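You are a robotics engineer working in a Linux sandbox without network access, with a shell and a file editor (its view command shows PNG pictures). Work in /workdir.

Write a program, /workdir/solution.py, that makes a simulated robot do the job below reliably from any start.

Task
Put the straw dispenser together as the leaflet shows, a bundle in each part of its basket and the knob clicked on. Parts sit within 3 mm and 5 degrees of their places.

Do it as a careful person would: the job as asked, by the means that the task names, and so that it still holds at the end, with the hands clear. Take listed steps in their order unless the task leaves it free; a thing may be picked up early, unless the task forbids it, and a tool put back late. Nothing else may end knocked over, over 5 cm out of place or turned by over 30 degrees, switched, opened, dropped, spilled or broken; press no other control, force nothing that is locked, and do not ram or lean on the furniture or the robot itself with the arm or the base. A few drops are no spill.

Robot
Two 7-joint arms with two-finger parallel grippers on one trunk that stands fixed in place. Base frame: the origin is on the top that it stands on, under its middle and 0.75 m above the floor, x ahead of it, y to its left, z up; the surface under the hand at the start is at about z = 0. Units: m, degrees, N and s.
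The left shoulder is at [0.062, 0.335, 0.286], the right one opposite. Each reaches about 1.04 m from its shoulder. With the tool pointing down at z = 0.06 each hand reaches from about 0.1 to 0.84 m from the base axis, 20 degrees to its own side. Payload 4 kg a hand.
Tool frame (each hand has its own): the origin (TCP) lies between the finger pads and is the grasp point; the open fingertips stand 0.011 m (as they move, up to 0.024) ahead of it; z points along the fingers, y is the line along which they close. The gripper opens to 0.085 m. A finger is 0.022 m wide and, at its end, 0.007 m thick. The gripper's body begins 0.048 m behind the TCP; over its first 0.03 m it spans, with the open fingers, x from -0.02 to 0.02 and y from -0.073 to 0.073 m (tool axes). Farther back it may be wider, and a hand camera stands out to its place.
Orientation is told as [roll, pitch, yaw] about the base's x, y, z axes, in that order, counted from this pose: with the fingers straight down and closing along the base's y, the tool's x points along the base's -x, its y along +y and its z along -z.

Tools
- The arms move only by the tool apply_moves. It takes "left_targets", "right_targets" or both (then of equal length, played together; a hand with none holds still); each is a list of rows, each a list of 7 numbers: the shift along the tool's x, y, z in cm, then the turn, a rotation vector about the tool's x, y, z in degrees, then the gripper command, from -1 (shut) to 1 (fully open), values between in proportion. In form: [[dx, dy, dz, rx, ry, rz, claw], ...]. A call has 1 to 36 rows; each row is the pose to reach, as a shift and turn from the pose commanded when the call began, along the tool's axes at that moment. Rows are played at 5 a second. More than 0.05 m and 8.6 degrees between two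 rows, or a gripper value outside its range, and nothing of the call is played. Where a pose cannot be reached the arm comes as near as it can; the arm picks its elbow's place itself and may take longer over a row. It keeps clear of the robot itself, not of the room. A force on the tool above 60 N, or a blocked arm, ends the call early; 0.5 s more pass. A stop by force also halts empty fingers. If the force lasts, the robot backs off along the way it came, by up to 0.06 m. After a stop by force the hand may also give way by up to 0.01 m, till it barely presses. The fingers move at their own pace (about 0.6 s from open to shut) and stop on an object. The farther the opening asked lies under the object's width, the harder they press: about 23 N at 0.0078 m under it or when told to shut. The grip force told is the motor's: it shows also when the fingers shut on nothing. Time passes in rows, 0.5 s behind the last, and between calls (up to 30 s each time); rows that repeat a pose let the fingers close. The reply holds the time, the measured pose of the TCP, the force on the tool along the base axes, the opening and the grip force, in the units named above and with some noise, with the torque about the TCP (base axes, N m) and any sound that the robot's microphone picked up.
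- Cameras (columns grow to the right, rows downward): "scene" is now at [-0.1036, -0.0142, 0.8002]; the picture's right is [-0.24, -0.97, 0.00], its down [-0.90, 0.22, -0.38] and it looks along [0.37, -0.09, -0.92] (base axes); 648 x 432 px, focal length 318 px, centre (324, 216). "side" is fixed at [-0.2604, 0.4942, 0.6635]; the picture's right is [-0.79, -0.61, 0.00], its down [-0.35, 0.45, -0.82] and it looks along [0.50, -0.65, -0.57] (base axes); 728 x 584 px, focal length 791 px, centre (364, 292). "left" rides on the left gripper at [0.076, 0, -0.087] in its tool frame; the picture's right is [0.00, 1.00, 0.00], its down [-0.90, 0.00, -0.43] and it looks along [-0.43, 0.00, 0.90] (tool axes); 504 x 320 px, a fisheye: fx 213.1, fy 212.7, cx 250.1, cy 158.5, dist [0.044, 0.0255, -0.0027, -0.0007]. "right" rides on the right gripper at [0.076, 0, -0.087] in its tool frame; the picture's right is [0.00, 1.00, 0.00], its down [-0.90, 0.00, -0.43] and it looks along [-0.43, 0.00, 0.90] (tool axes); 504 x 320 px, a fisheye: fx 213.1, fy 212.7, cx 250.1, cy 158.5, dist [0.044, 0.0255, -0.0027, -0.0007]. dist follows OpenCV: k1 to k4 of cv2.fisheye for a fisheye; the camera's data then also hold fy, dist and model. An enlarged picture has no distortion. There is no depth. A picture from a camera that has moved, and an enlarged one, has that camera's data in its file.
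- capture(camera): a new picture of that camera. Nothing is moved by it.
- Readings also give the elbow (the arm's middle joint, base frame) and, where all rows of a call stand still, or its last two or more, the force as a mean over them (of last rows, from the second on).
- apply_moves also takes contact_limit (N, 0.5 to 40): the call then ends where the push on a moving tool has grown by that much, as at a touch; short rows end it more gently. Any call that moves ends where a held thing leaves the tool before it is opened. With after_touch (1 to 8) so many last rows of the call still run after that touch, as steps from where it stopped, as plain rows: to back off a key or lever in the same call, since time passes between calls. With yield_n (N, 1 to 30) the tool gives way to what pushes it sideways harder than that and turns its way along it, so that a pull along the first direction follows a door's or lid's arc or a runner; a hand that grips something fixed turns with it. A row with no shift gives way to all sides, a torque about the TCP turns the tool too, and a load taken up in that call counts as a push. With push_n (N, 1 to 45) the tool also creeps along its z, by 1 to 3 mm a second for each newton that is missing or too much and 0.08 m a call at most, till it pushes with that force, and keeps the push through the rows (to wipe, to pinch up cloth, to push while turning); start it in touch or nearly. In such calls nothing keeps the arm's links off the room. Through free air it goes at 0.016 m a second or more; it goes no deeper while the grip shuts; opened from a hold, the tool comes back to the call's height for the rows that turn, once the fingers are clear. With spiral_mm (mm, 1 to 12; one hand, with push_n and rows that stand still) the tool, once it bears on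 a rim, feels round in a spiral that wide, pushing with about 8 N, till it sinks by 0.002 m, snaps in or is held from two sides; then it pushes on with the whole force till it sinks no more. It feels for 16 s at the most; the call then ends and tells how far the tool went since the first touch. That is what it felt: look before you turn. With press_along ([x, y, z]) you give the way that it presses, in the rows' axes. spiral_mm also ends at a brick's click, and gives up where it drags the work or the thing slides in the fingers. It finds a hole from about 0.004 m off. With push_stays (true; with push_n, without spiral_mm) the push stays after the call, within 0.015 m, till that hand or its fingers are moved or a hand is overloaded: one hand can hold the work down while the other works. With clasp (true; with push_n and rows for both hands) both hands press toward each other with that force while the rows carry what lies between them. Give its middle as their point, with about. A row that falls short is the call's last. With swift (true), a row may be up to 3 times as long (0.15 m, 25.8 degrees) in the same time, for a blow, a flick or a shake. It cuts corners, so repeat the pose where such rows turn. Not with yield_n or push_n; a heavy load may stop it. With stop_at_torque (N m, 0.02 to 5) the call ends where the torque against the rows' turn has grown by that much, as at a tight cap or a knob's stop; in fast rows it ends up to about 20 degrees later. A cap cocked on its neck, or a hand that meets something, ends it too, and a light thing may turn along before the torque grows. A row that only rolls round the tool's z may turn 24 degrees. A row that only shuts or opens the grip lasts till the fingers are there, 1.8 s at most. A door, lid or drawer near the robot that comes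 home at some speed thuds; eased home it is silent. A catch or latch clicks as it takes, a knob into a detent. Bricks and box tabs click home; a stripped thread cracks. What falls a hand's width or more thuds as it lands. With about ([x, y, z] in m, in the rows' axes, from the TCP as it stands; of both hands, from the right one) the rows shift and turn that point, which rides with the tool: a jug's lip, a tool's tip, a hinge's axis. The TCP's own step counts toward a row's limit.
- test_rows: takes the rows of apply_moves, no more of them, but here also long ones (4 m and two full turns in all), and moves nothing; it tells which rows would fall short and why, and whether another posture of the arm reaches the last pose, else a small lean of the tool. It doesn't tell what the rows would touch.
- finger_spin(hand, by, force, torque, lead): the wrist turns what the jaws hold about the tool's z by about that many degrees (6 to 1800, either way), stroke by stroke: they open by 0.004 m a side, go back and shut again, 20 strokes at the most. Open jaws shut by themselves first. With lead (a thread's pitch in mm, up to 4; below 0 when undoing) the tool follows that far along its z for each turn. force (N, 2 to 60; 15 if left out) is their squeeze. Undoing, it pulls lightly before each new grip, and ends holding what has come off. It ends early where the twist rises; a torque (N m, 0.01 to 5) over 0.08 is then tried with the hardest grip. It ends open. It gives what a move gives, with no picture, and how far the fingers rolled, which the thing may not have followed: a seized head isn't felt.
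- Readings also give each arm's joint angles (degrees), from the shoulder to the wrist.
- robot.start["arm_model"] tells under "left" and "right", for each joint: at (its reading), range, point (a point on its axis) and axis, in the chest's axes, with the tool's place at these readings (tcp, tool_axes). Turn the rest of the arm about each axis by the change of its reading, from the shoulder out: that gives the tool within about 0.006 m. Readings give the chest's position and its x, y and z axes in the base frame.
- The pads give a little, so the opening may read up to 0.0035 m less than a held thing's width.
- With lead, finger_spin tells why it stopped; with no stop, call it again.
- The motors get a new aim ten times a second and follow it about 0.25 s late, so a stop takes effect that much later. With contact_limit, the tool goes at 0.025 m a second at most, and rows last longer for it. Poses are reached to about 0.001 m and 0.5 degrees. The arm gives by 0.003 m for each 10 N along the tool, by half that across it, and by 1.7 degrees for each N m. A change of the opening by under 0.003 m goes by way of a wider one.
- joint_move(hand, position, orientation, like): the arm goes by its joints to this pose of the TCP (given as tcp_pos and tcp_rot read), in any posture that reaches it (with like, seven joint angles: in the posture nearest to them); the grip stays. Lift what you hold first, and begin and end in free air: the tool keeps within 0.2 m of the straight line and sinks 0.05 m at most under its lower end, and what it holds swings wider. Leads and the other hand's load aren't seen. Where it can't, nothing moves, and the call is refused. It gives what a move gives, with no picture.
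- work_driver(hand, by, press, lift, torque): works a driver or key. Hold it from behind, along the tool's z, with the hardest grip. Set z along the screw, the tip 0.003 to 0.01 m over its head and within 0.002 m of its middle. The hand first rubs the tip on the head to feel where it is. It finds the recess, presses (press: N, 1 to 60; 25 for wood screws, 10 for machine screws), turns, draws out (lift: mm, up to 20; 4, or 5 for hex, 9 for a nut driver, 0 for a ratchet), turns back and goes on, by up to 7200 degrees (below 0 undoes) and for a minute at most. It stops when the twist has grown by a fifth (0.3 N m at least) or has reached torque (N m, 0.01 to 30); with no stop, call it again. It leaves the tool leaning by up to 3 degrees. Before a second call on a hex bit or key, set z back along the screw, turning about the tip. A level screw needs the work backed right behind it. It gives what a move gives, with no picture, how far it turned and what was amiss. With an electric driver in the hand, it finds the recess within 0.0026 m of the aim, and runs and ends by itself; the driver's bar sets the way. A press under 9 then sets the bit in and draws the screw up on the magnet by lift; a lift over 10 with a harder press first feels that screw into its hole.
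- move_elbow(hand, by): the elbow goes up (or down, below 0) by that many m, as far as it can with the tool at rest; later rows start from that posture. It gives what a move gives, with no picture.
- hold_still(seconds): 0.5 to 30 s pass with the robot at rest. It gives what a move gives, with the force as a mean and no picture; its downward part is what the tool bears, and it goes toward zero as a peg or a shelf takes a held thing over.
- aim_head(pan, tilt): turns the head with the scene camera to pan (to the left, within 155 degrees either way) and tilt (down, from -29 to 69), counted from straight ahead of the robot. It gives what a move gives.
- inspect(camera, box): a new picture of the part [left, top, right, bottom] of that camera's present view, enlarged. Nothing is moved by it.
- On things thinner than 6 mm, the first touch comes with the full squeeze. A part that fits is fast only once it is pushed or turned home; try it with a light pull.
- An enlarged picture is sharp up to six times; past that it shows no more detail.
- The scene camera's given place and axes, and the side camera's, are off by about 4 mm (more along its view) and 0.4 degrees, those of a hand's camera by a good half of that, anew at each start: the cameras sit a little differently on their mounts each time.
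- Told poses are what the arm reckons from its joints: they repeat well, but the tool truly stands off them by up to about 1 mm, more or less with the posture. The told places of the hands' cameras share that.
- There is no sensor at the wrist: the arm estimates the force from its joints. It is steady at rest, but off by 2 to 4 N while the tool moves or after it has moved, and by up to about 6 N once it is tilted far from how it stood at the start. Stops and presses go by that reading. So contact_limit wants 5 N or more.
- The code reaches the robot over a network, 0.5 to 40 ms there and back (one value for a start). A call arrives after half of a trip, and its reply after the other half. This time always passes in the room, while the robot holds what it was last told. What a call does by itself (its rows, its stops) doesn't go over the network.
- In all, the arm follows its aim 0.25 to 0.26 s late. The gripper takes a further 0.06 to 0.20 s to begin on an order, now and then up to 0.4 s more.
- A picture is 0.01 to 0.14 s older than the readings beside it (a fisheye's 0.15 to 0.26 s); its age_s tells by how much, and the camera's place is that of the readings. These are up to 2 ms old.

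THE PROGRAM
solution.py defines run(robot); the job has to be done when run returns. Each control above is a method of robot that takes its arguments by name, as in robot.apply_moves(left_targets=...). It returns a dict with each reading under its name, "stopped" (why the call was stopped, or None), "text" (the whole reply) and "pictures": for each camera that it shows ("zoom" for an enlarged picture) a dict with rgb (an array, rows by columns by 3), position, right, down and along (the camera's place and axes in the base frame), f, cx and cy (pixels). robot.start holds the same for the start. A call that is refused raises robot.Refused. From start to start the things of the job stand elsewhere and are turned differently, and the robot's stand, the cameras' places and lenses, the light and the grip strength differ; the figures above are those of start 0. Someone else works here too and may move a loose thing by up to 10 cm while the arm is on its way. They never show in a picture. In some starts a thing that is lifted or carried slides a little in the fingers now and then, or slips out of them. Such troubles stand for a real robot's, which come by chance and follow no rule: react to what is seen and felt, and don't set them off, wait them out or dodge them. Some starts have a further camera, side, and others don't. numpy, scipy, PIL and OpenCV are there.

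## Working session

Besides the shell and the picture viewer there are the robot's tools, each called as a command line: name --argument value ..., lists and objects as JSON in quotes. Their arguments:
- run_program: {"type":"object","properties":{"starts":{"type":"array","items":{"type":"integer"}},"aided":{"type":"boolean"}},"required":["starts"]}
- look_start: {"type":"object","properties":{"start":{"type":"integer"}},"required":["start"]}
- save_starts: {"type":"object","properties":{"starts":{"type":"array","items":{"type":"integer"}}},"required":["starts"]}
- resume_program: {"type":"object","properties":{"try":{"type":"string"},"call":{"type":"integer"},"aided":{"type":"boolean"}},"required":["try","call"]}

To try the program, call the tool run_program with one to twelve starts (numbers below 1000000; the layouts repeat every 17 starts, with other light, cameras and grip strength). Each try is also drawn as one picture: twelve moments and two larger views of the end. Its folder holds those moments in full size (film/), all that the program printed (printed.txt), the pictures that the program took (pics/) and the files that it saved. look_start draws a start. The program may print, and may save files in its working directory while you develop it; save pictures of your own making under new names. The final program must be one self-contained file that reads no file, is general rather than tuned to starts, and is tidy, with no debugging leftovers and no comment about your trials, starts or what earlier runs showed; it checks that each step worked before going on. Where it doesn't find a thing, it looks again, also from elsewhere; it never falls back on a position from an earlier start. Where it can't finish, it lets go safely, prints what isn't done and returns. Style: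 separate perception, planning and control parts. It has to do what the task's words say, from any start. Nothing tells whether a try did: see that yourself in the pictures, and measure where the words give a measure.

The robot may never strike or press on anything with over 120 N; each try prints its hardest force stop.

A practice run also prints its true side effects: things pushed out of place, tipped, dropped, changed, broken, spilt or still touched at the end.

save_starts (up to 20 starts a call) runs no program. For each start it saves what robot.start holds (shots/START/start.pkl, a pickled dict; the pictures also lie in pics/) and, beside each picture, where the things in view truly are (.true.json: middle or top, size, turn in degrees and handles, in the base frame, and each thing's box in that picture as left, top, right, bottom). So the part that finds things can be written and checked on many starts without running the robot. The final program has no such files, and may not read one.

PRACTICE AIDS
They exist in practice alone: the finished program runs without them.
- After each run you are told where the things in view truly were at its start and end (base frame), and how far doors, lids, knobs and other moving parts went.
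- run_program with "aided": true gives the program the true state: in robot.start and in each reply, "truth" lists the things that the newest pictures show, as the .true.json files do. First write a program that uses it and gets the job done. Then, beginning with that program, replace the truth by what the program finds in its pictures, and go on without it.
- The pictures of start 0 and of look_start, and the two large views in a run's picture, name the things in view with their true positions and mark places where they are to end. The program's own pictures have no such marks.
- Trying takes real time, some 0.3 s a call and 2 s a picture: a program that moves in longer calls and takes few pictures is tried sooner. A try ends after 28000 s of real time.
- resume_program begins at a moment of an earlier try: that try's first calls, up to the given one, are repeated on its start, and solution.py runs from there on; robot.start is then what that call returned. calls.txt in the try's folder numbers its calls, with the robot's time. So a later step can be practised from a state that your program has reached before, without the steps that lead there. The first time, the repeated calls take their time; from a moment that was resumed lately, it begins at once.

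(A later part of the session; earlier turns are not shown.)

```bash
cd /workdir && sed -n 136,170p runs/022_start35/log.txt | cut -c1-220; sed -n 350,365p runs/022_start35/calls.txt | cut -c1-200; cat src/30_find.py
```

```text
 520 341  67 1083 CHECK lid True
 527 348  68 1097 pin knob [447.6 156.2 9.8] tilt 0.0 (err [0.6 1.2 -2.2] tilt 0) 0.72 2
 527 349  69 1100 plan knob right direct tilt 15 twist -56 slant 15 cost 0.01 to [299.6 -246.8 183.9]
 539 352  69 1115     apply r [446.8 135.1 110.3] F [-0.4, -0.4, 0.6] w 42.3 q [34, 45, -18, 82, 4, 43, 41] 
 540 353  69 1117     apply r [447.5 135.2 89.7] F [-2.0, -2.9, 1.1] w 42.3 q [34, 47, -18, 82, 4, 42, 41] 
 541 355  69 1120 pick knob [447.3 156.1 11.3] tilt 0.0 (err [0.3 1.1 -0.7] tilt 0) 0.84 moved [-0.3 -0.0 -0.0]
 546 357  69 1127     apply r [446.5 151.0 31.6] F [-2.4, -0.4, 1.7] w 42.3 q [36, 53, -17, 82, 5, 36, 41] 
 550 361  69 1134 PRINT knob: the fingers closed to 0 mm, which is not its width.
 561 365  69 1150     joint r [249.8 -579.9 400.0] F [-1.1, 0.0, 1.0] w 14.7 q [-47, 0, 6, 90, 0, 91, 36] 
 573 376  70 1173     elbow by 0.05 [0.156, 0.1909, 0.6707] [57, 24, -24, 74, 10, 84, -58] 
 585 382  70 1191     joint l [269.7 499.5 400.6] F [0.1, 2.5, 1.9] w 34.0 q [-37, -6, 2, 95, 0, 91, 78] 
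 606 393  73 1225 survey foot [302.4 -240.9 11.0] tilt 0.0 (err [0.4 0.1 0.0] tilt 0) 0.39
 606 393  73 1225 survey jar [302.4 -240.9 67.0] tilt 0.0 (err [1.4 1.1 0.0] tilt 0) 0.26
 606 393  73 1225 survey basket [302.4 -240.9 88.0] tilt 0.0 (err [1.4 1.1 0.0] tilt 0) 0.21
 606 393  73 1225 survey lid [302.4 -240.9 130.8] tilt 0.0 (err [1.4 1.1 -0.2] tilt 0) 0.40
 606 393  73 1225 survey knob [503.2 128.8 8.8] tilt 4.6 (err [1.2 0.8 -3.2] tilt 0) 0.44
 614 399  74 1237 pin knob [501.5 129.0 10.4] tilt 0.0 (err [-0.5 1.0 -1.6] tilt 0) 0.55 2
 626 401  78 1256     joint r [249.6 -580.2 400.1] F [-1.2, 0.2, -0.3] w 14.7 q [-46, 0, 8, 90, 0, 91, -87] 
 626 402  79 1257 plan knob left direct tilt 15 twist 121 slant 15 cost 2.12 to [306.3 -237.0 183.9]
 635 406  79 1269 sight_dispenser lid [300.8 -242.9 130.5] tilt 0.0 (err [-0.2 -0.9 -0.5] tilt 0) 0.77 moved [-0.1 -0.1 -0.4]
 643 408  79 1279     apply l [511.9 147.6 109.5] F [-1.0, 2.1, 3.3] w 42.1 q [-12, 47, -42, 90, 18, 55, 89] 
 645 409  79 1280     apply l [512.1 147.3 89.5] F [-1.2, 3.4, 4.0] w 42.1 q [-11, 48, -41, 91, 19, 53, 88] 
 647 413  79 1285 pick knob [502.0 127.5 11.6] tilt 0.0 (err [0.0 -0.5 -0.4] tilt 0) 0.81 moved [0.5 -1.6 0.3]
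 652 415  79 1290     apply l [505.0 132.4 31.2] F [1.0, 1.3, 2.7] w 42.1 q [-8, 54, -38, 94, 21, 45, 86] 
 656 419  79 1296 grip knob 23.9
 658 421  79 1302 held knob [509.3 140.2 69.7] tilt 0.1 (err [0.3 -0.8 -0.3] tilt 0) 0.77 moved [0.0 -0.5 0.5] 0.0
 665 425  80 1317     elbow by 0.04 [0.3012, 0.122, 0.5608] [42, 49, -17, 76, -2, 58, 98] 
 668 427  80 1324 dispenser_is_there lid [300.9 -242.7 130.9] tilt 0.0 (err [-0.1 -0.7 -0.1] tilt 0) 0.50 moved [0.1 0.2 0.0]
 668 428  80 1325 held knob [301.7 -242.5 195.4] tilt 0.2 (err [-0.3 -0.5 -0.6] tilt 0) 0.74 moved [-0.1 0.1 -0.2] 0.0
 674 432  80 1337     apply l [306.0 -240.4 184.1] F [0.4, 2.2, 3.2] w 23.9 q [52, 50, -17, 56, -2, 75, 87] heard: snap stopped in row 12 (left hand): touch; the commanded pose now lies on the row's
 681 440  80 1349 pin knob [301.2 -243.1 163.1] tilt 0.0 (err [0.2 -0.1 -0.9] tilt 0) 0.84 2
 681 440  80 1349 CHECK knob True
 689 442  81 1357     joint l [269.5 499.9 399.9] F [0.0, 1.6, 2.4] w 41.6 q [-38, -6, 1, 95, 0, 91, 78] 
 689 442  81 1357 PRINT The dispenser is together.
 689 442  81 1357 END {'apply_moves': (267, 821), 'joint_move': (11, 66), 'aim_head': (1, 2), 'hold_still': (3, 4), 'capture': (3, 4), 'inspect': (101, 153), 'test_rows': (53, 77), 'move_elbow': (3, 8)}
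350 531.2 s apply_moves
351 534.1 s apply_moves
352 538.6 s apply_moves
353 540.1 s apply_moves
354 541.1 s apply_moves
355 541.1 s inspect
356 542.2 s apply_moves
357 545.5 s apply_moves
358 546.5 s apply_moves
359 547.4 s apply_moves
360 548.3 s apply_moves
361 549.8 s apply_moves
362 551.0 s apply_moves
363 552.5 s apply_moves
364 555.8 s apply_moves
365 561.0 s joint_move


# ---- Finding things ------------------------------------------------------------------------------------

SEARCH_STEP = 3 * MM
BOARD_TOP = 0.008


def upright(point):
    return Place(np.asarray(point, float), UP)


def flipped(shape, place):
    return Place(shape.top(place), -place.axis)


def encloses(shape, place, points, margin=2 * MM):
    """Which points lie in the cylinder round a part."""
    height = (points - place.base) @ place.axis
    radius = np.linalg.norm(np.cross(points - place.base, place.axis), axis=-1)
    return (radius < shape.radius + margin) & (height > -margin) & (height < shape.height + margin)


def colour_hint(shape, views):
    """For each cell of the counter, from 0 to 1, how well the colours suit this part: red for straws, and
    for the knob a dark spot that is bluer than the ground round it."""
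    cells = level_grid(SEARCH_STEP)
    if shape is BUNDLE:
        shares = [over_views(views, points, lambda view: view.sample(np.float32(view.red()), points))
                  for points in (cells + level * UP for level in (0.01, 0.03, 0.05, 0.09))]
        return 1.0 * ndimage.binary_dilation(np.max(shares, axis=0) > 0.45, iterations=8)
    if shape is KNOB:
        def ring(image, radius):
            """For each cell, the value that three quarters of a ring round it stay under."""
            around = [ndimage.shift(image, radius / SEARCH_STEP * heading(azimuth)[:2], order=1, mode='nearest')
                      for azimuth in range(0, 360, 30)]
            return np.sort(around, axis=0)[8]

        def dark_blue_spot(view):
            _, green, blue = cv2.split(view.sample(cv2.GaussianBlur(np.log(view.rgb + np.float32(8)), (0, 0), 1), centres))
            blueness = cv2.GaussianBlur(blue - green, (0, 0), 1.5)
            counter = np.percentile(green[view.shows(centres, above_fingers=True)], 35)
            return np.clip(blueness - ring(blueness, 0.021), -0.02, 0.1) * (ring(green, 0.009) < counter + 0.45)

        centres = cells + 0.015 * UP
        strength = ndimage.maximum_filter(over_views(views, centres, dark_blue_spot), 3)
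        return np.minimum(strength / 0.05, 1) * (strength > 0.015)
    return np.ones(cells.shape[:2])


def over_views(views, points, measure):
    """The mean of a measure over those views that show each point."""
    shown = np.array([view.shows(points, above_fingers=True) for view in views])
    return np.sum(shown * [measure(view) for view in views], axis=0) / np.maximum(shown.sum(axis=0), 1)


def resting_axes(shape, tilts, step):
    """Axes at these tilts, all round, between which the part's ends move by about a step."""
    counts = 1 + np.int32(np.pi * np.hypot(shape.height, 2 * shape.radius) * np.sin(np.radians(tilts)) / step)
    return [heading(360 * k / count, tilt) for tilt, count in zip(tilts, counts) for k in range(count)]


def sweep(shape, view, tilts, allowed, keep=40):
    """Tries a shape at rest on the allowed cells, in one view. Returns the middles and axes of the best peaks."""
    cells = level_grid(SEARCH_STEP)
    tried = allowed & view.shows(cells, margin=-0.1)
    best, middles, axes = np.full(tried.shape, -1.0), cells.copy(), np.zeros(cells.shape)
    for axis in resting_axes(shape, tilts, 9 * MM):
        raised = cells + shape.resting(axis, BOARD_TOP / 2) * UP
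        scores = np.full(tried.shape, -1.0)
        scores[tried] = likeness(shape, [view], raised[tried], np.tile(axis, (tried.sum(), 1)), 1.7 * MM, 4)
        better = scores > best
        best[better], middles[better], axes[better] = scores[better], raised[better], axis
    peaks = (best == ndimage.maximum_filter(best, 5)) & (best > 0.1)
    order = np.argsort(-best[peaks])[:keep]
    return middles[peaks][order], axes[peaks][order]


def nearness(point, points):
    """How far to trust places for a thing that stood at a point, and that someone may have shifted."""
    return np.interp(np.linalg.norm((points - point)[..., :2], axis=-1), [0.01, 0.03, 0.15, 0.16], [1, 0.75, 0.75, 0])


def best_fits(shape, views, middles, axes, count):
    """Fits a shape from the likeliest few of the given places. Yields (place, likeness)."""
    for i in np.argsort(-likeness(shape, views, middles, axes, 2.5 * MM, 2))[:count]:
        start = Place(middles[i] - 0.5 * shape.height * axes[i], axes[i])
        yield fit(shape, views, start, np.diag([2, 2, 4]) * MM, 5 * axes_around(start.axis).T[:2],
                  blur=2.5 * MM, finest=0.8 * MM, rounds=8)


def find_stuck(shape, views, low, high):
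    """The likeliest place of a part that has stuck on its way down from one point to another, with its likeness."""
    across = np.arange(-15, 15.1, 3) * MM
    bases = low + grid(across, across, np.arange(0, high[2] - low[2] + 6 * MM, 6 * MM))
    axes = np.array(resting_axes(shape, [0, 8, 16, 24], 9 * MM))
    middles = (bases[:, None] + 0.5 * shape.height * axes).reshape(-1, 3)
    axes = np.tile(axes, (len(bases), 1))
    leads = np.argsort(-likeness(shape, views[:1], middles, axes, 1.7 * MM, 4))[:1000]
    return max(best_fits(shape, views, middles[leads], axes[leads], 4), key=lambda entry: entry[1])


def search(shape, tilts, views, trust, wanted=1):
    """The likeliest places of a part on the counter, as (place, score), the best first. Trust tells for points,
    from 0 to 1, whether its middle may be there. The search widens from upright places in the first view
    to any tilt in any view, till it is content."""
    hint, corner = colour_hint(shape, views), np.array(WORK_AREA)[:, 0]
    allowed = hint * trust(level_grid(SEARCH_STEP, 0.012)) > 0
    stages = ((views[:1], [0], 0.45), (views[:1], tilts, 0.34), (views[1:], [0], 0.34), (views[1:], tilts, 1.0))
    found = []
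    for leads, tried_tilts, enough in stages:
        for lead in leads:
            for place, score in best_fits(shape, views, *sweep(shape, lead, tried_tilts, allowed), 2 + 2 * wanted):
                middle = shape.middle(place)
                weight = trust(middle) * ndimage.map_coordinates(hint, (middle[:2] - corner)[:, None] / SEARCH_STEP, order=1)[0]
                if score > 0.18 and weight > 0 and middle[2] > shape.resting(place.axis, -5 * MM):
                    found.append((place, score * weight))
        ranked, found = sorted(found, key=lambda entry: -entry[1]), []
        for place, score in ranked:
            core = place.base + np.linspace(0, shape.height, 7)[:, None] * place.axis
            if not any(encloses(shape, other, core, 6 * MM).any() for other, _ in found):
                found.append((place, score))
        if len(found) >= wanted and found[wanted - 1][1] > enough:
            break
    return found[:wanted]


def aligned(shape, views, place):
    """The views, each shifted by the little that its told place is off, so that they agree on the part."""
    fits = (fit(shape, [view], place, 0.7 * MM * axes_around(unit(place.base - view.origin)).T[:2], blur=1.2 * MM, rounds=6)
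            for view in views)
    return [view.shifted(place.base - seen.base) for view, (seen, _) in zip(views, fits)]


def likely_turns(shape, tilts, views, middle, count=4):
    """The axes at which a squat part near this point suits the views best, each view at its own best shift."""
    axes = np.array(resting_axes(shape, [0, *tilts], 3 * MM))
    offsets = grid(*[np.arange(-6, 6.1, 1.5) * MM] * 2)
    scores = np.zeros(len(axes))
    for view in views:
        middles = middle + offsets @ axes_around(unit(middle - view.origin)).T[:2]
        scores += [likeness(shape, [view], middles, np.tile(axis, (len(middles), 1)), MM, 2).max() for axis in axes]
    chosen = []
    for axis in axes[np.argsort(-scores)]:
        if all(abs(axis @ other) < 0.94 for other in chosen):
            chosen.append(axis)
    return chosen[:count]


def pin_down(shape, tilts, views, place):
    """The exact place of a part from close views and a guess, with its likeness."""
    def loosely(start):
        swings = axes_around(start.axis).T[:2]
        start, _ = fit(shape, views, start, 3 * MM * np.eye(3), 4 * swings, blur=3 * MM, finest=MM, rounds=10)
        agreeing = aligned(shape, views, start)
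        return *fit(shape, agreeing, start, 0.6 * MM * np.eye(3), 2 * swings, blur=MM, finest=shape.detail, rounds=10), agreeing

    middles = shape.middle(place) + grid(*[np.arange(-21, 21.1, 3) * MM] * 2, [0.0])
    middle = middles[np.argmax(likeness(shape, views, middles, np.tile(place.axis, (len(middles), 1)), 2 * MM, 2))]
    starts = [place, Place(middle - 0.5 * shape.height * place.axis, place.axis)]
    if shape.height < 3 * shape.radius:
        middle = shape.middle(place)
        starts += [Place(middle - 0.5 * shape.height * axis, axis) for axis in likely_turns(shape, tilts, views, middle)]
    place, score, views = max(map(loosely, starts), key=lambda entry: entry[1])
    other, other_score, _ = loosely(flipped(shape, place))
    if shape is KNOB:
        reverse = (hole_contrast(views, flipped(shape, place)), other_score) > (hole_contrast(views, place), score)
    elif shape is BUNDLE or shape is not LID and abs(place.axis[2]) > 0.7:
        reverse = place.axis[2] < 0
    else:
        reverse = other_score > score * (1 + 0.15 * place.axis[2])
    place, score = (other, other_score) if reverse else (place, score)
    if angle_between(place.axis, UP) < 8:
        stood = upright(shape.middle(place) - 0.5 * shape.height * UP)
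        stood, stood_score = fit(shape, views, stood, 0.7 * MM * np.eye(3), blur=MM, finest=shape.detail, rounds=8)
        if stood_score > 0.9 * score:
            return stood, stood_score
    return place, score


def hole_contrast(views, place):
    """How much sharper the base of a knob so placed is at the hole's rim than on the face round it. A plain
    face gives about 1, and an end that no view shows is taken as halfway to a hole."""
    outward = np.array([heading(azimuth) for azimuth in range(0, 360, 10)]) @ axes_around(place.axis).T
    points = place.base + np.arange(3.2, 8.1, 0.2)[:, None, None] * MM * outward
    ratios = []
    for view in views:
        if angle_between(unit(view.origin - place.base), -place.axis) < 78 and view.shows(place.base):
            face = view.sample(cv2.GaussianBlur(view.rgb.astype(np.float32), (0, 0), 1.2), points)
            steps = np.linalg.norm(face[3:] - face[:-3], axis=2)
            ratios.append(np.median(steps[:11].max(axis=0)) / np.median(steps[11:].max(axis=0) + 0.3))
    return np.mean(ratios) if ratios else 2.0


def line_support(views, lines, poses, blur):
    """How well the views show these straight lines when they are set down at each (x, y, yaw)."""
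    lines = np.asarray(lines, float)
    along = lines[:, 1] - lines[:, 0]
    counts = np.ceil(60 * np.linalg.norm(along, axis=1) / np.linalg.norm(along, axis=1).sum()).astype(int)
    points = np.concatenate([a + (np.arange(n)[:, None] + 0.5) / n * d for (a, _), d, n in zip(lines, along, counts)])
    tangents = np.repeat(unit(along), counts, axis=0)
    total, count = np.zeros(len(poses)), np.zeros(len(poses))
    for batch in np.array_split(np.arange(len(poses)), 1 + len(poses) // 4000):
        spins = turn(poses[batch, 2:] * UP).transpose(0, 2, 1)
        placed = np.float32(points @ spins + (poses[batch] * [1, 1, 0])[:, None])
        for view in views:
            support, seen = view.support(placed, np.float32(tangents @ spins), 'colour', blur)
            total[batch] += support.mean(axis=1)
            count[batch] += seen.mean(axis=1)
    return total / np.maximum(count, 0.9)


def find_lines(views, lines, poses):
    """The (x, y, yaw) near one of the given ones at which a rigid set of lines suits the views best."""
    leads = poses[np.argsort(-line_support(views[:1], lines, poses, 3 * MM))[:300]]
    start = leads[np.argmax(line_support(views, lines, leads, 3 * MM))]
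    offset, score = climb(lambda x, blur: line_support(views, lines, start + x, blur), [3 * MM, 3 * MM, 1.0],
                          np.geomspace(3 * MM, 0.7 * MM, 8))
    return start + offset if score > 0.2 else None


def rectangle(middle, half):
    corners = np.array([[-1, -1, 0], [1, -1, 0], [1, 1, 0], [-1, 1, 0]]) * [*half, 0] + middle
    return list(zip(corners, np.roll(corners, -1, axis=0)))


BOARD_HALF, BLOCK_HALF, BLOCK_TOP = (0.085, 0.135), (0.02, 0.078), (0.048, 0.048, 0.04)
LEAFLET_HALF_WIDTH, LEAFLET_RISE = 0.21, np.array([0.19, 0.0, 0.265])


def find_board(views):
    """The (x, y, yaw) of the board, whose block holds the bundles."""
    cells = level_grid(5 * MM, BOARD_TOP)
    wood = ndimage.binary_opening(views[0].sample(np.float32(ground_masks(views[0])[1]), cells) > 0.5, iterations=2)
    labels, count = ndimage.label(wood)
    if count == 0:
        return None
    x, y, _ = cells[labels == 1 + np.argmax(np.bincount(labels[wood] - 1))].mean(axis=0)
    near = np.arange(-0.03, 0.031, 0.005)
    lines = rectangle([0, 0, BOARD_TOP], BOARD_HALF) + rectangle(BLOCK_TOP, BLOCK_HALF)
    return find_lines(views, lines, grid(x + near, y + near, np.arange(-180, 180, 2.0)))


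def find_leaflet(views):
    """The (x, y, yaw) of the middle of the leaflet's lower edge."""
    left, right = np.array([[0, LEAFLET_HALF_WIDTH, 0], [0, -LEAFLET_HALF_WIDTH, 0]])
    lines = [(left, right), (left, left + 0.6 * LEAFLET_RISE), (right, right + 0.6 * LEAFLET_RISE)]
    return find_lines(views, lines, grid(np.arange(0.22, 0.58, 0.006), np.arange(-0.3, 0.3, 0.006), np.arange(-30, 31, 2.0)))


CLUTTER_STEP, CLUTTER_TOP = 0.01, 0.16


def bare_ground(views, step, margin):
    """For each view, the cells of the counter's plane in which it shows the board or the counter. Other things
    have the counter's colour too, so a second view must show the same grain there."""
    def smooth(image):
        return cv2.GaussianBlur(image, (0, 0), 0.007 / step)

    points = level_grid(step, margin=margin)
    textures = [np.clip(counter_texture(view, points, step)[0], -0.04, 0.04) for view in views]
    energies = [smooth(texture ** 2) + 1e-6 for texture in textures]
    for i, view in enumerate(views):
        agreement = np.max([smooth(textures[i] * textures[j]) / np.sqrt(energies[i] * energies[j])
                            for j in range(len(views)) if j != i], axis=0)
        counter, wood = (view.sample(np.float32(mask), points) > 0.5 for mask in ground_masks(view))
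        counter &= ndimage.binary_erosion(agreement > 0.5, iterations=4)
        yield view.shows(points, above_fingers=True) & ndimage.binary_opening(wood | counter, iterations=2)


def clutter_heights(views, known, step=2 * MM, margin=0.12):
    """For each cell of the counter, how high something stands there that is neither ground nor known."""
    cells, corner = level_grid(CLUTTER_STEP), np.array(WORK_AREA)[:, 0] - margin
    levels = np.arange(0, CLUTTER_TOP, CLUTTER_STEP)
    points = cells[:, :, None] + levels[:, None] * UP
    free = np.broadcast_to(known(cells)[..., None], points.shape[:3]).copy()
    for view, bare in zip(views, bare_ground(views, step, margin)):
        behind = (view.on_level(view.pixels(points))[..., :2] - corner) / step
        free |= ndimage.map_coordinates(bare, np.moveaxis(behind, -1, 0), order=0) & view.shows(points, above_fingers=True)
    heights = CLUTTER_STEP * np.cumprod(~free, axis=2).sum(axis=2)
    return ndimage.grey_dilation(ndimage.grey_erosion(heights, 5), 9)


def divider_azimuth(view, rim):
    """The direction of one of the basket's three dividers, given the middle of the basket's rim."""
    walls = [[heading(a) * r + heading(a + 90) * side for r in (5 * MM, 22 * MM)]
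             for a in (0, 120, 240) for side in (-0.6 * MM, 0.6 * MM)]
    poses = grid([rim[0]], [rim[1]], np.arange(0, 120, 1.0))
    scores = line_support([view], np.array(walls) + rim * UP, poses, 0.6 * MM)
    return poses[np.argmax(scores), 2], scores.max()


def find_straw_ends(view, guess):
    """The middle of an upright bundle's top, near the guess or higher, from the mouths of its seven straws."""
    outward = np.array([heading(azimuth) for azimuth in range(0, 360, 36)])
    straws = np.array([np.zeros(3), *(5.27 * MM * heading(azimuth) for azimuth in range(0, 360, 60))])
    points, tangents = (straws[:, None] + 2.45 * MM * outward).reshape(-1, 3), np.tile(np.cross(UP, outward), (7, 1))
    toward_camera = (view.origin - guess) / (view.origin - guess)[2]

    def middles(x):
        return guess + x[:, :3] @ [[1, 0, 0], [0, 1, 0], toward_camera]

    def score(x, blur):
        spins = turn(x[:, 3:] * UP).transpose(0, 2, 1)
        return view.support(np.float32(points @ spins + middles(x)[:, None]), np.float32(tangents @ spins), 'colour', blur)[0].mean(axis=1)

    across = np.arange(-9, 9.1, 1.0) * MM
    trials = grid(across, across, [0, 0.017, 0.034], np.arange(0, 60, 10.0))
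    start = trials[np.argmax(score(trials, 0.5 * MM))]
    offset, best = climb(lambda x, blur: score(start + x, blur), [0.5 * MM, 0.5 * MM, 6 * MM, 4], np.geomspace(0.5 * MM, 0.2 * MM, 8))
    return middles((start + offset)[None])[0], best


def find_held(shape, view, guess, tool):
    """The place of a part in the fingers. The pads fix it across; along them it may have slid or swung."""
    x, y, z = tool.axes.T
    shifts = np.array([x, 0.4 * y, z]) * MM
    offsets = grid(np.arange(-6, 7, 2.0) * MM, np.arange(-8, 25, 2.0) * MM, np.arange(-30, 31, 2.0))
    swings = Rotation.from_rotvec(offsets[:, 2:] * y, degrees=True)
    middles = tool.point + swings.apply(shape.middle(guess) - tool.point) + offsets[:, :2] @ [x, z]
    axes = swings.apply(guess.axis)
    best = np.argmax(likeness(shape, [view], middles, axes, 1.2 * MM, 3))
    moved = Place(middles[best] - 0.5 * shape.height * axes[best], axes[best])
    trials = ((guess, (), 1.0), (guess, (y, 0.4 * x), 0.93), (moved, (y, 0.4 * x), 0.85))
    results = [(fit(shape, [view], start, shifts, turns, blur=1.2 * MM, finest=shape.detail), trust) for start, turns, trust in trials]
    return max(results, key=lambda entry: entry[0][1] * entry[1])[0]
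```

```bash
cd /workdir && cat src/60_job.py
```

```text
# =====================================================================================================
# THE JOB
# =====================================================================================================

ATTEMPTS = 10
STATIONS = ({'left': (0.27, 0.17), 'right': (0.27, -0.08)}, {'left': (0.2, -0.12), 'right': (0.2, 0.14)},
            {'left': (0.36, 0.3), 'right': (0.36, -0.28)})
ABOVE = [np.zeros(3)]
ASIDE = [0.4 * heading(azimuth) for azimuth in range(0, 360, 45)]
AIMS = [np.zeros(3), *(0.8 * MM * heading(a) for a in (0, 180, 90, 270)), *(1.6 * MM * heading(a) for a in (45, 225, 135, 315))]
CLICK_FORCE = 16
RECOGNISED = 0.3    # the least likeness at which a close view is believed
CERTAIN = 0.46      # the likeness at which it is believed even where the thing is not expected


class Job:
    def __init__(self, robot):
        self.robot = robot
        self.parts = parts_in_order()
        self.room = Room(self.parts)
        self.planner = Planner(self.room)
        self.cameras = Cameras(robot)
        self.arms = {hand: Arm(robot, hand) for hand in HANDS}
        self.surveys = 0
        self.surveyed = False   # whether the last survey can still be trusted
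        self.fruitless = 0      # surveys in a row that did not lead to the part
        self.letdowns = []      # (shape, point, faith left) where a survey showed a part that then was not to be had
        self.empty = []         # the middles of the basket's empty compartments
        self.sighted_by = None  # the hand whose camera last found the dispenser's axis

    def run(self):
        """Takes the leaflet's steps in their order, each afresh after a mishap."""
        while self.to_do() and self.to_do()[0].attempts < ATTEMPTS:
            part = self.to_do()[0]
            part.attempts += 1
            try:
                self.complete(part)
            except Mishap as mishap:
                print(f'{part.name}: {mishap}.')
                self.surveyed = False
                self.withdraw_arms()
        self.withdraw_arms()
        undone = ', '.join(part.name for part in self.to_do())
        print(f'Not done: {undone}.' if undone else 'The dispenser is together.')

    def to_do(self):
        return [part for part in self.parts if not part.seated]

    def complete(self, part):
        if not self.surveyed or part.place is None:
            self.survey()
        if self.room.lost_by_dispenser(part) and self.fell_home(part):
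            self.surveyed = False
            return
        self.fetch(part)
        self.insert(self.arm_out())
        if not self.check(self.arm_out(), part, 0.8 * RECOGNISED):
            raise Mishap('it does not sit in its place')

    def fell_home(self, part):
        """Whether a part that left the fingers by the dispenser sits in its place after all."""
        arm = self.hand_for(self.room.foot.base + JAR_TOP * UP)
        if self.check(arm, part, CERTAIN) and part.shape is KNOB:
            part.seated = False
            self.press(arm, part)
            self.check(arm, part, RECOGNISED)
        return part.seated

    # ---- Getting about

    def arm_out(self):
        return next((arm for arm in self.arms.values() if not arm.parked), None)

    def bring_out(self, hand):
        for arm in self.arms.values():
            if arm.hand != hand:
                self.park(arm)
        return self.arms[hand]

    def park(self, arm):
        """Takes an arm aside, clear of the other one and of the pictures."""
        if not arm.parked and not arm.park():
            self.travel(arm, arm.parking_pose())
            arm.park()
            arm.parked = True

    def route(self, arm, goal):
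        return self.planner.route(arm.hand, arm.pose, arm.twist, goal, arm.skin(), arm.part)

    def travel(self, arm, goal):
        route = self.route(arm, goal)
        if route is None:
            raise Mishap(f'there is no free way for the {arm.hand} hand')
        arm.cruise(route)

    def approach(self, arm, ways, before, what):
        """Takes the best of the (cost, pose) that the arm can get to, and goes to the pose before it."""
        for _, pose in islice(ways, 16):
            route = self.route(arm, before(pose))
            if route is not None and arm.can_follow(route, [pose]):
                arm.cruise(route)
                return pose
        raise Mishap(f'the {arm.hand} hand finds no way to {what}')

    def withdraw_arms(self):
        for arm in self.arms.values():
            self.withdraw(arm)

    def withdraw(self, arm):
        """Puts down what the hand holds and parks it. What fails on the way is passed over."""
        def lower_and_let_go():
            if arm.part is not None:
                arm.feel(shifted(arm.pose, -arm.pose.point[2] * UP), 6, 4 * MM)
                self.let_go(arm)

        def rise():
            if not arm.parked and arm.pose.point[2] < CRUISE:
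                arm.open(max(arm.opening, min(arm.width + 0.015, 0.085)))
                arm.move(backed_off(arm.pose))

        for step in (lambda: arm.part is None or self.set_down(arm), lower_and_let_go, rise, lambda: self.park(arm)):
            try:
                step()
            except Mishap as mishap:
                print(f'While withdrawing: {mishap}.')

    # ---- Looking

    def survey(self):
        """Looks the whole counter over with the head and both hands, and finds all that is not yet in place."""
        for arm in self.arms.values():
            self.park(arm)
        if self.surveys == 0:
            self.robot.aim_head(pan=0, tilt=66)
        self.robot.hold_still(seconds=0.5)
        views = [self.cameras.overview()]
        for hand, arm in self.arms.items():
            twists = np.array([100, 0, -100, -100, 80]) * (1 if arm.twist > 0 else -1)
            for twist, height in zip(twists, (0.33, 0.33, 0.33, 0.21, 0.21)[:3 if self.surveys else 5]):
                station = np.array([*STATIONS[self.fruitless % len(STATIONS)][hand], height])
                self.travel(self.bring_out(hand), arm.reach.pose(station, -UP, twist))
                views.append(self.cameras.wide(hand))
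        if self.surveys == 0:
            self.cameras.mounts.update(calibrate(views))
        self.surveys += 1
        self.take_stock(views)
        self.surveyed = True

    def take_stock(self, views):
        def faith(shape, points):
            return np.prod([np.where(np.linalg.norm(points - point, axis=-1) < 0.015, left, 1)
                            for other, point, left in self.letdowns if other is shape], axis=0)

        def trust(shape, points):
            return ~self.room.taken(points, with_block=shape is not BUNDLE) * faith(shape, points)

        begun = self.room.foot if self.parts[0].seated else None
        self.room.furnish(find_board(views), find_leaflet(views))
        self.room.foot = self.sighted_by = None
        for part in self.parts:
            part.place = None
        feet = search(FOOT, (), views, partial(trust, FOOT) if begun is None else partial(nearness, begun.base))
        if not feet and begun is None:
            self.fruitless += 1
            raise Mishap('the foot is not to be seen')
        self.move_dispenser(FOOT.middle(feet[0][0] if feet else begun))
        for shape, group in groupby(self.to_do(), lambda part: part.shape):
            loose = list(group)
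            first, foot = loose[0], self.room.foot.base
            found = search(shape, first.tilts, views, partial(trust, shape), len(loose))
            if shape is not BUNDLE and self.room.lost_by_dispenser(first):
                place, score = find_stuck(shape, views, foot + first.seat * UP, foot + first.mouth * UP)
                found.append((place, score * faith(shape, shape.middle(place))))
            for part, (place, _) in zip(loose, sorted(found, key=lambda entry: -entry[1])):
                part.place = place
        self.room.set_clutter(clutter_heights(views, partial(self.room.taken, margin=0.012)))

    def move_dispenser(self, point):
        """Notes where the dispenser's axis stands, with the parts that are in it."""
        self.room.foot = upright([point[0], point[1], self.room.ground(point)])
        for part in self.parts:
            if part.seated:
                part.place = None if part.shape is BUNDLE else upright(self.room.foot.base + part.seat * UP)

    def look(self, arm, shape, place, slopes, margin=0.012):
        """A close view of a place, from above or aside."""
        ways = self.planner.viewpoint(arm.hand, arm.pose, shape.middle(place), slopes, arm.skin(), arm.part)
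        self.approach(arm, ways, lambda pose: pose, 'look at it')
        return self.cameras.close_up(arm, shape, place, margin)

    def hand_for(self, point):
        """The arm that best reaches down on a point and, less so, on the dispenser."""
        def cost(arm):
            strains = [arm.reach.strain(arm.reach.pose(np.array([p[0], p[1], z]), -UP, 0))
                       for p, z in ((point, point[2]), (point, 0.25), (self.room.foot.base, 0.15), (self.room.foot.base, 0.3))]
            return np.minimum(strains, [2, 4, 0.5, 0.5]).sum() + 0.1 * arm.parked
        return self.bring_out(min(self.arms.values(), key=cost).hand)

    def examine(self, part):
        """Finds a loose part's exact place from close by. While nothing better turns up, less will convince."""
        shape, middle = part.shape, part.shape.middle(part.place)
        convincing = max(part.convincing - 0.025 * self.fruitless, RECOGNISED)
        self.letdowns.append((shape, middle, 0.6))
        self.fruitless += 1
        arm = self.hand_for(middle)
        views = [self.look(arm, shape, part.place, slopes) for slopes in (ABOVE, ASIDE)]
        place, score = pin_down(shape, part.tilts, views, part.place)
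        if score > convincing and 40 < angle_between(place.axis, UP) < 140 and shape in (JAR, KNOB):
            ends = unit(place.axis * [1, 1, 0])
            views += [self.look(arm, shape, place, [side * slope * ends for slope in (0.55, 0.4)]) for side in (1, -1)]
            place, score = pin_down(shape, part.tilts, views, place)
        self.letdowns[-1] = (shape, middle, np.interp(score, [convincing - 0.15, convincing], [0.4, 0.92]))
        if score < convincing:
            raise Mishap('it is not where it was seen')
        part.place = place
        if not self.room.on_dispenser(part):
            sunk = shape.resting(place.axis, self.room.ground(place.base)) - shape.middle(place)[2]
            part.place = Place(place.base + np.clip(sunk, -3 * MM, 3 * MM) * UP, place.axis)

    def landmark(self):
        """The topmost round edge of the dispenser as it now stands, as (shape, place)."""
        seated = [part.shape for part in self.parts if part.seated]
        shape, height = (LID, LID_SEAT) if LID in seated else (JAR_RIM, JAR_TOP - JAR_RIM.height) if seated else (FOOT, 0.0)
        return shape, upright(self.room.foot.base + height * UP)

    def sight_dispenser(self, arm):
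        """Finds the dispenser's axis from straight above, and returns the view."""
        for least in (CERTAIN, 0.4, 0.35):
            shape, guess = self.landmark()
            view = self.look(arm, shape, guess, ABOVE)
            place, _ = fit(shape, [view], guess, 3 * MM * np.eye(3)[:2], blur=3 * MM, finest=MM, rounds=8)
            place, score = fit(shape, [view], place, 0.6 * MM * np.eye(3), blur=0.8 * MM, finest=shape.detail)
            if score > least and apart(place.base, guess.base) < 0.006:
                self.move_dispenser(place.base)
                self.cameras.lower(view, np.clip(place.base[2] - guess.base[2], -2.5 * MM, 2.5 * MM))
                self.sighted_by = arm.hand
                return view
            self.seek_dispenser(arm)
        self.doubt(LID if shape is LID else JAR)
        raise Mishap('the dispenser is not to be seen from close by')

    def doubt(self, shape):
        """Takes the part of this shape, and all that follow it, as not in place, unless a load may have hidden it."""
        for part in dropwhile(lambda part: part.shape is not shape, self.parts):
            if part.seated and self.arm_out().part is None:
                part.seated, part.left_at = False, self.room.foot.base

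    def seek_dispenser(self, arm):
        """Looks round for a dispenser that has been moved."""
        views = [self.cameras.wide(arm.hand)]
        self.look(arm, FOOT, self.room.foot, ASIDE)
        views += [self.cameras.wide(arm.hand), self.cameras.overview()]
        feet = search(FOOT, (), views, partial(nearness, self.room.foot.base))
        if not feet:
            raise Mishap('the dispenser is not where it was')
        self.move_dispenser(FOOT.middle(feet[0][0]))

    def take_aim(self, arm, part):
        view = self.sight_dispenser(arm)
        if part.shape is BUNDLE:
            self.read_basket(view)

    def dispenser_is_there(self, arm):
        shape, guess = self.landmark()
        view = self.cameras.close_up(arm, shape, guess)
        across = axes_around(unit(guess.base - view.origin)).T[:2]
        place, score = fit(shape, [view], guess, MM * across, blur=1.5 * MM, rounds=8)
        return score > 0.15 and np.linalg.norm(place.base - guess.base) < 7 * MM

    def read_basket(self, view):
        """Notes the empty compartments from a view from above. Returns the places of bundles that stand too high."""
        foot, red = self.room.foot.base, np.float32(view.red())
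        dividers, score = divider_azimuth(view, foot + BASKET_RIM * UP)
        if score < 0.4:
            self.doubt(BASKET)
            raise Mishap('the basket is not to be seen in the jar')
        self.empty, raised = [], []
        for azimuth in dividers + np.array([60, 180, 300]):
            middle = foot + BUNDLE_RING * heading(azimuth)
            wedge = [[foot + STRAW_TOP * UP + radius * MM * heading(azimuth + aside) for radius in range(9, 21)] for aside in range(-35, 36, 5)]
            top, score = find_straw_ends(view, middle + STRAW_TOP * UP)
            if view.sample(red, np.array(wedge)).mean() < 0.25:
                self.empty.append(middle)
            elif score > 0.4 and top[2] > foot[2] + STRAW_TOP + 0.015:
                self.empty.append(middle)
                raised.append(upright(top - BUNDLE.height * UP))
        return raised

    def see_held(self, arm):
        shape, guess = arm.part.shape, in_room(arm.pose, arm.held)
        place, score = find_held(shape, self.cameras.close_up(arm, shape, guess, 0.02), guess, arm.pose)
        if score > 0.2:
            arm.held = in_tool(arm.pose, place)

    # ---- Handling

    def seats(self, part):
        return [point + part.seat * UP for point in (self.empty if part.shape is BUNDLE else [self.room.foot.base])]

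    def fetch(self, part):
        """Gets a part into a hand that can put it in. If need be, it is first drawn out of a corner or stood up."""
        for _ in range(8):
            if part.place is None:
                self.fruitless += 1
                raise Mishap('it is not to be seen')
            self.examine(part)
            plan = self.choose(part)
            is_low = part.shape.skin(part.place)[:, 2].max() < 0.075
            if is_low and (plan is None or part.cornered) and self.drag(part):
                continue
            if plan is None:
                raise Mishap('no hand can take it where it is')
            part.tried.append(plan)
            arm, part.place = self.bring_out(plan.hand), plan.place
            if plan.direct and self.sighted_by != plan.hand and not self.room.on_dispenser(part):
                self.take_aim(arm, part)
            self.pick(arm, part, plan.grasp)
            if plan.direct:
                return
            self.set_down(arm, haste=sum(not plan.direct for plan in part.tried))
        raise Mishap('it could not be taken up the right way')

    def choose(self, part):
        """The best plan that the arm can follow both to the part and on from there."""
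        for plan in islice(self.planner.plans(part, self.seats(part), self.arm_out().hand), 40):
            arm, before = self.bring_out(plan.hand), backed_off(plan.grasp)
            arm.opening = part.opening
            held = in_tool(plan.grasp, plan.place)
            over = self.planner.hover_pose(part, held, plan.delivery) if plan.direct else shifted(plan.delivery, 0.035 * UP)
            there = self.route(arm, before)
            onward = self.planner.route(arm.hand, before, arm.reach.twist(before), over, laden_skin(part, held), part)
            if there and onward and arm.can_follow(there, [plan.grasp], [before], onward, [plan.delivery]):
                return plan
        return None

    def drag(self, part):
        """Draws a part a little way toward open ground. Returns whether a hand could get at it."""
        part.cornered = False
        cost, hand = min((next(self.planner.strokes(hand, part), (np.inf,))[0], hand) for hand in HANDS)
        if np.isinf(cost):
            return False
        arm = self.bring_out(hand)
        arm.open(0.0)
        stroke = self.approach(arm, self.planner.strokes(hand, part), at_cruising_height, 'draw it out')
        if not arm.feel(backed_off(stroke, 0.008), 9, 4 * MM):
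            arm.feel(backed_off(stroke, -5 * MM), 5, MM)
        if abs(arm.pose.point[2] - stroke.point[2]) > 4 * MM:
            raise Mishap('the fingers did not come down on it')
        arm.feel(shifted(arm.pose, stroke.shift), 20)
        arm.move(backed_off(arm.pose), 0.012)
        part.place = Place(part.place.base + 0.6 * stroke.shift, part.place.axis)
        self.letdowns, self.fruitless = [], 0
        return True

    def pick(self, arm, part, grasp):
        shape = part.shape
        before = backed_off(grasp)
        arm.opening = part.opening
        self.travel(arm, at_cruising_height(before))
        self.reach_for(arm, part, before)
        view = self.cameras.close_up(arm, shape, part.place)
        place, score = fit(shape, [view], part.place, 1.5 * MM * grasp.axes.T[:2], blur=2 * MM, finest=shape.detail)
        shift = place.base - part.place.base
        if score < 0.8 * RECOGNISED or np.linalg.norm(shift) > (0.007 if score > CERTAIN else 0.004):
            raise Mishap('it has been moved')
        part.place, grasp = place, shifted(grasp, shift * [1, 1, 0])
        arm.move(backed_off(grasp, 0.9 * APPROACH))
        self.reach_for(arm, part, grasp)
        arm.grip(part)
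        self.letdowns, self.fruitless = [], 0
        arm.move(backed_off(arm.pose), 0.012)

    @staticmethod
    def reach_for(arm, part, pose):
        part.cornered = arm.feel(pose, 9, 4 * MM)
        if part.cornered:
            raise Mishap('the hand met something on its way')
        arm.move_exactly(pose)

    @staticmethod
    def let_go(arm):
        part = arm.part
        part.place, part.left_at = in_room(arm.pose, arm.held), arm.pose.point
        arm.open(part.opening)
        arm.move(backed_off(arm.pose), 0.012)

    def set_down(self, arm, haste=1):
        part = arm.part
        spots = self.planner.rests(part, self.seats(part))
        ways = self.planner.set_downs(arm.hand, part, arm.held, spots, arm.pose, haste)
        pose = self.approach(arm, ways, lambda pose: shifted(pose, 0.035 * UP), 'put it down')
        planned = in_room(pose, arm.held)
        self.see_held(arm)
        axes = swing(pose.axes @ arm.held.axis, planned.axis) @ pose.axes
        pose = Pose(part.shape.middle(planned) - axes @ part.shape.middle(arm.held), axes)
        arm.move(shifted(pose, 0.012 * UP), 0.01)
        arm.feel(shifted(pose, -2 * MM * UP), 5, 1.5 * MM)
        self.let_go(arm)

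    def insert(self, arm):
        """Puts the held part into the dispenser. Where it meets a rim, the aim is shifted a little."""
        part = arm.part
        seat, pose = self.bring_over(arm)
        for attempt, aim in enumerate(AIMS):
            self.see_held(arm)
            pose = self.planner.release_pose(part, arm.held, seat + aim, swing(pose.axes @ arm.held.axis, UP) @ pose.axes)
            arm.move_exactly(self.planner.hover_pose(part, arm.held, pose, 5 * MM))
            if self.push_home(arm, part, pose):
                self.let_go(arm)
                return
            arm.move(self.planner.hover_pose(part, arm.held, pose), 0.01)
            if attempt == 4 or not self.dispenser_is_there(arm):
                self.take_aim(arm, part)
                seat, pose = self.bring_over(arm)
        raise Mishap('it does not go in')

    def bring_over(self, arm):
        """Carries the held part to just above the dispenser. Returns its seat and the tool's pose there."""
        part = arm.part
        if self.sighted_by != arm.hand:
            self.take_aim(arm, part)
        for attempt in range(3):
            self.see_held(arm)
            ways = self.planner.insertions(arm.hand, part, arm.held, self.seats(part), arm.pose)
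            pose = self.approach(arm, ways, partial(self.planner.hover_pose, part, arm.held), 'put it in')
            if self.dispenser_is_there(arm) or attempt == 2:
                return min(self.seats(part), key=partial(apart, in_room(pose, arm.held).base)), pose
            self.take_aim(arm, part)

    @staticmethod
    def push_home(arm, part, pose):
        """Lowers the part to its seat by touch. Returns whether it got there and, for the knob, clicked."""
        def short_by():
            return arm.pose.point[2] - pose.point[2]

        if part.shape is BUNDLE:
            return not arm.feel(pose, 6, 2.5 * MM) or short_by() < 3 * MM
        clicks, beyond = arm.clicks, shifted(pose, -8 * MM * UP)
        touched = arm.feel(beyond, 6)
        if part.shape is not KNOB:
            return touched and -6 * MM < short_by() < 3 * MM
        if touched and arm.clicks == clicks and short_by() < 6 * MM:
            arm.feel(beyond, CLICK_FORCE, MM)
        return arm.clicks > clicks

    def press(self, arm, part):
        """Presses with shut fingers on a knob that has come onto the rod by itself."""
        arm.open(0.0)
        top = self.room.foot.base + (part.seat + part.shape.height) * UP
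        pose = arm.reach.pose(top + tips_ahead(0.0) * UP, -UP, float(np.clip(arm.twist, -90, 90)))
        self.travel(arm, backed_off(pose, 0.03))
        arm.feel(backed_off(pose, -8 * MM), CLICK_FORCE, MM)
        arm.move(backed_off(pose, 0.03), 0.012)

    def check(self, arm, part, least):
        """Looks whether a part sits in its place, with at least this likeness."""
        shape, seat = part.shape, upright(self.room.foot.base + part.seat * UP)
        if shape is BUNDLE:
            raised = self.read_basket(self.sight_dispenser(arm))
            part.seated = 3 - len(self.empty) > sum(other.seated for other in self.parts if other.shape is BUNDLE)
            if raised:
                part.place, self.surveyed = raised[0], False
        else:
            views = [self.look(arm, shape, seat, slopes) for slopes in (ASIDE, ABOVE)]
            place, score = pin_down(shape, (), views, seat)
            in_place = np.linalg.norm(place.base - seat.base) < 4 * MM and angle_between(place.axis, UP) < 4
            part.seated = score > least and in_place
            if part.seated and shape is not KNOB:
                self.take_aim(arm, self.parts[self.parts.index(part) + 1])
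        self.move_dispenser(self.room.foot.base)
        return part.seated


def run(robot):
    Job(robot).run()
```

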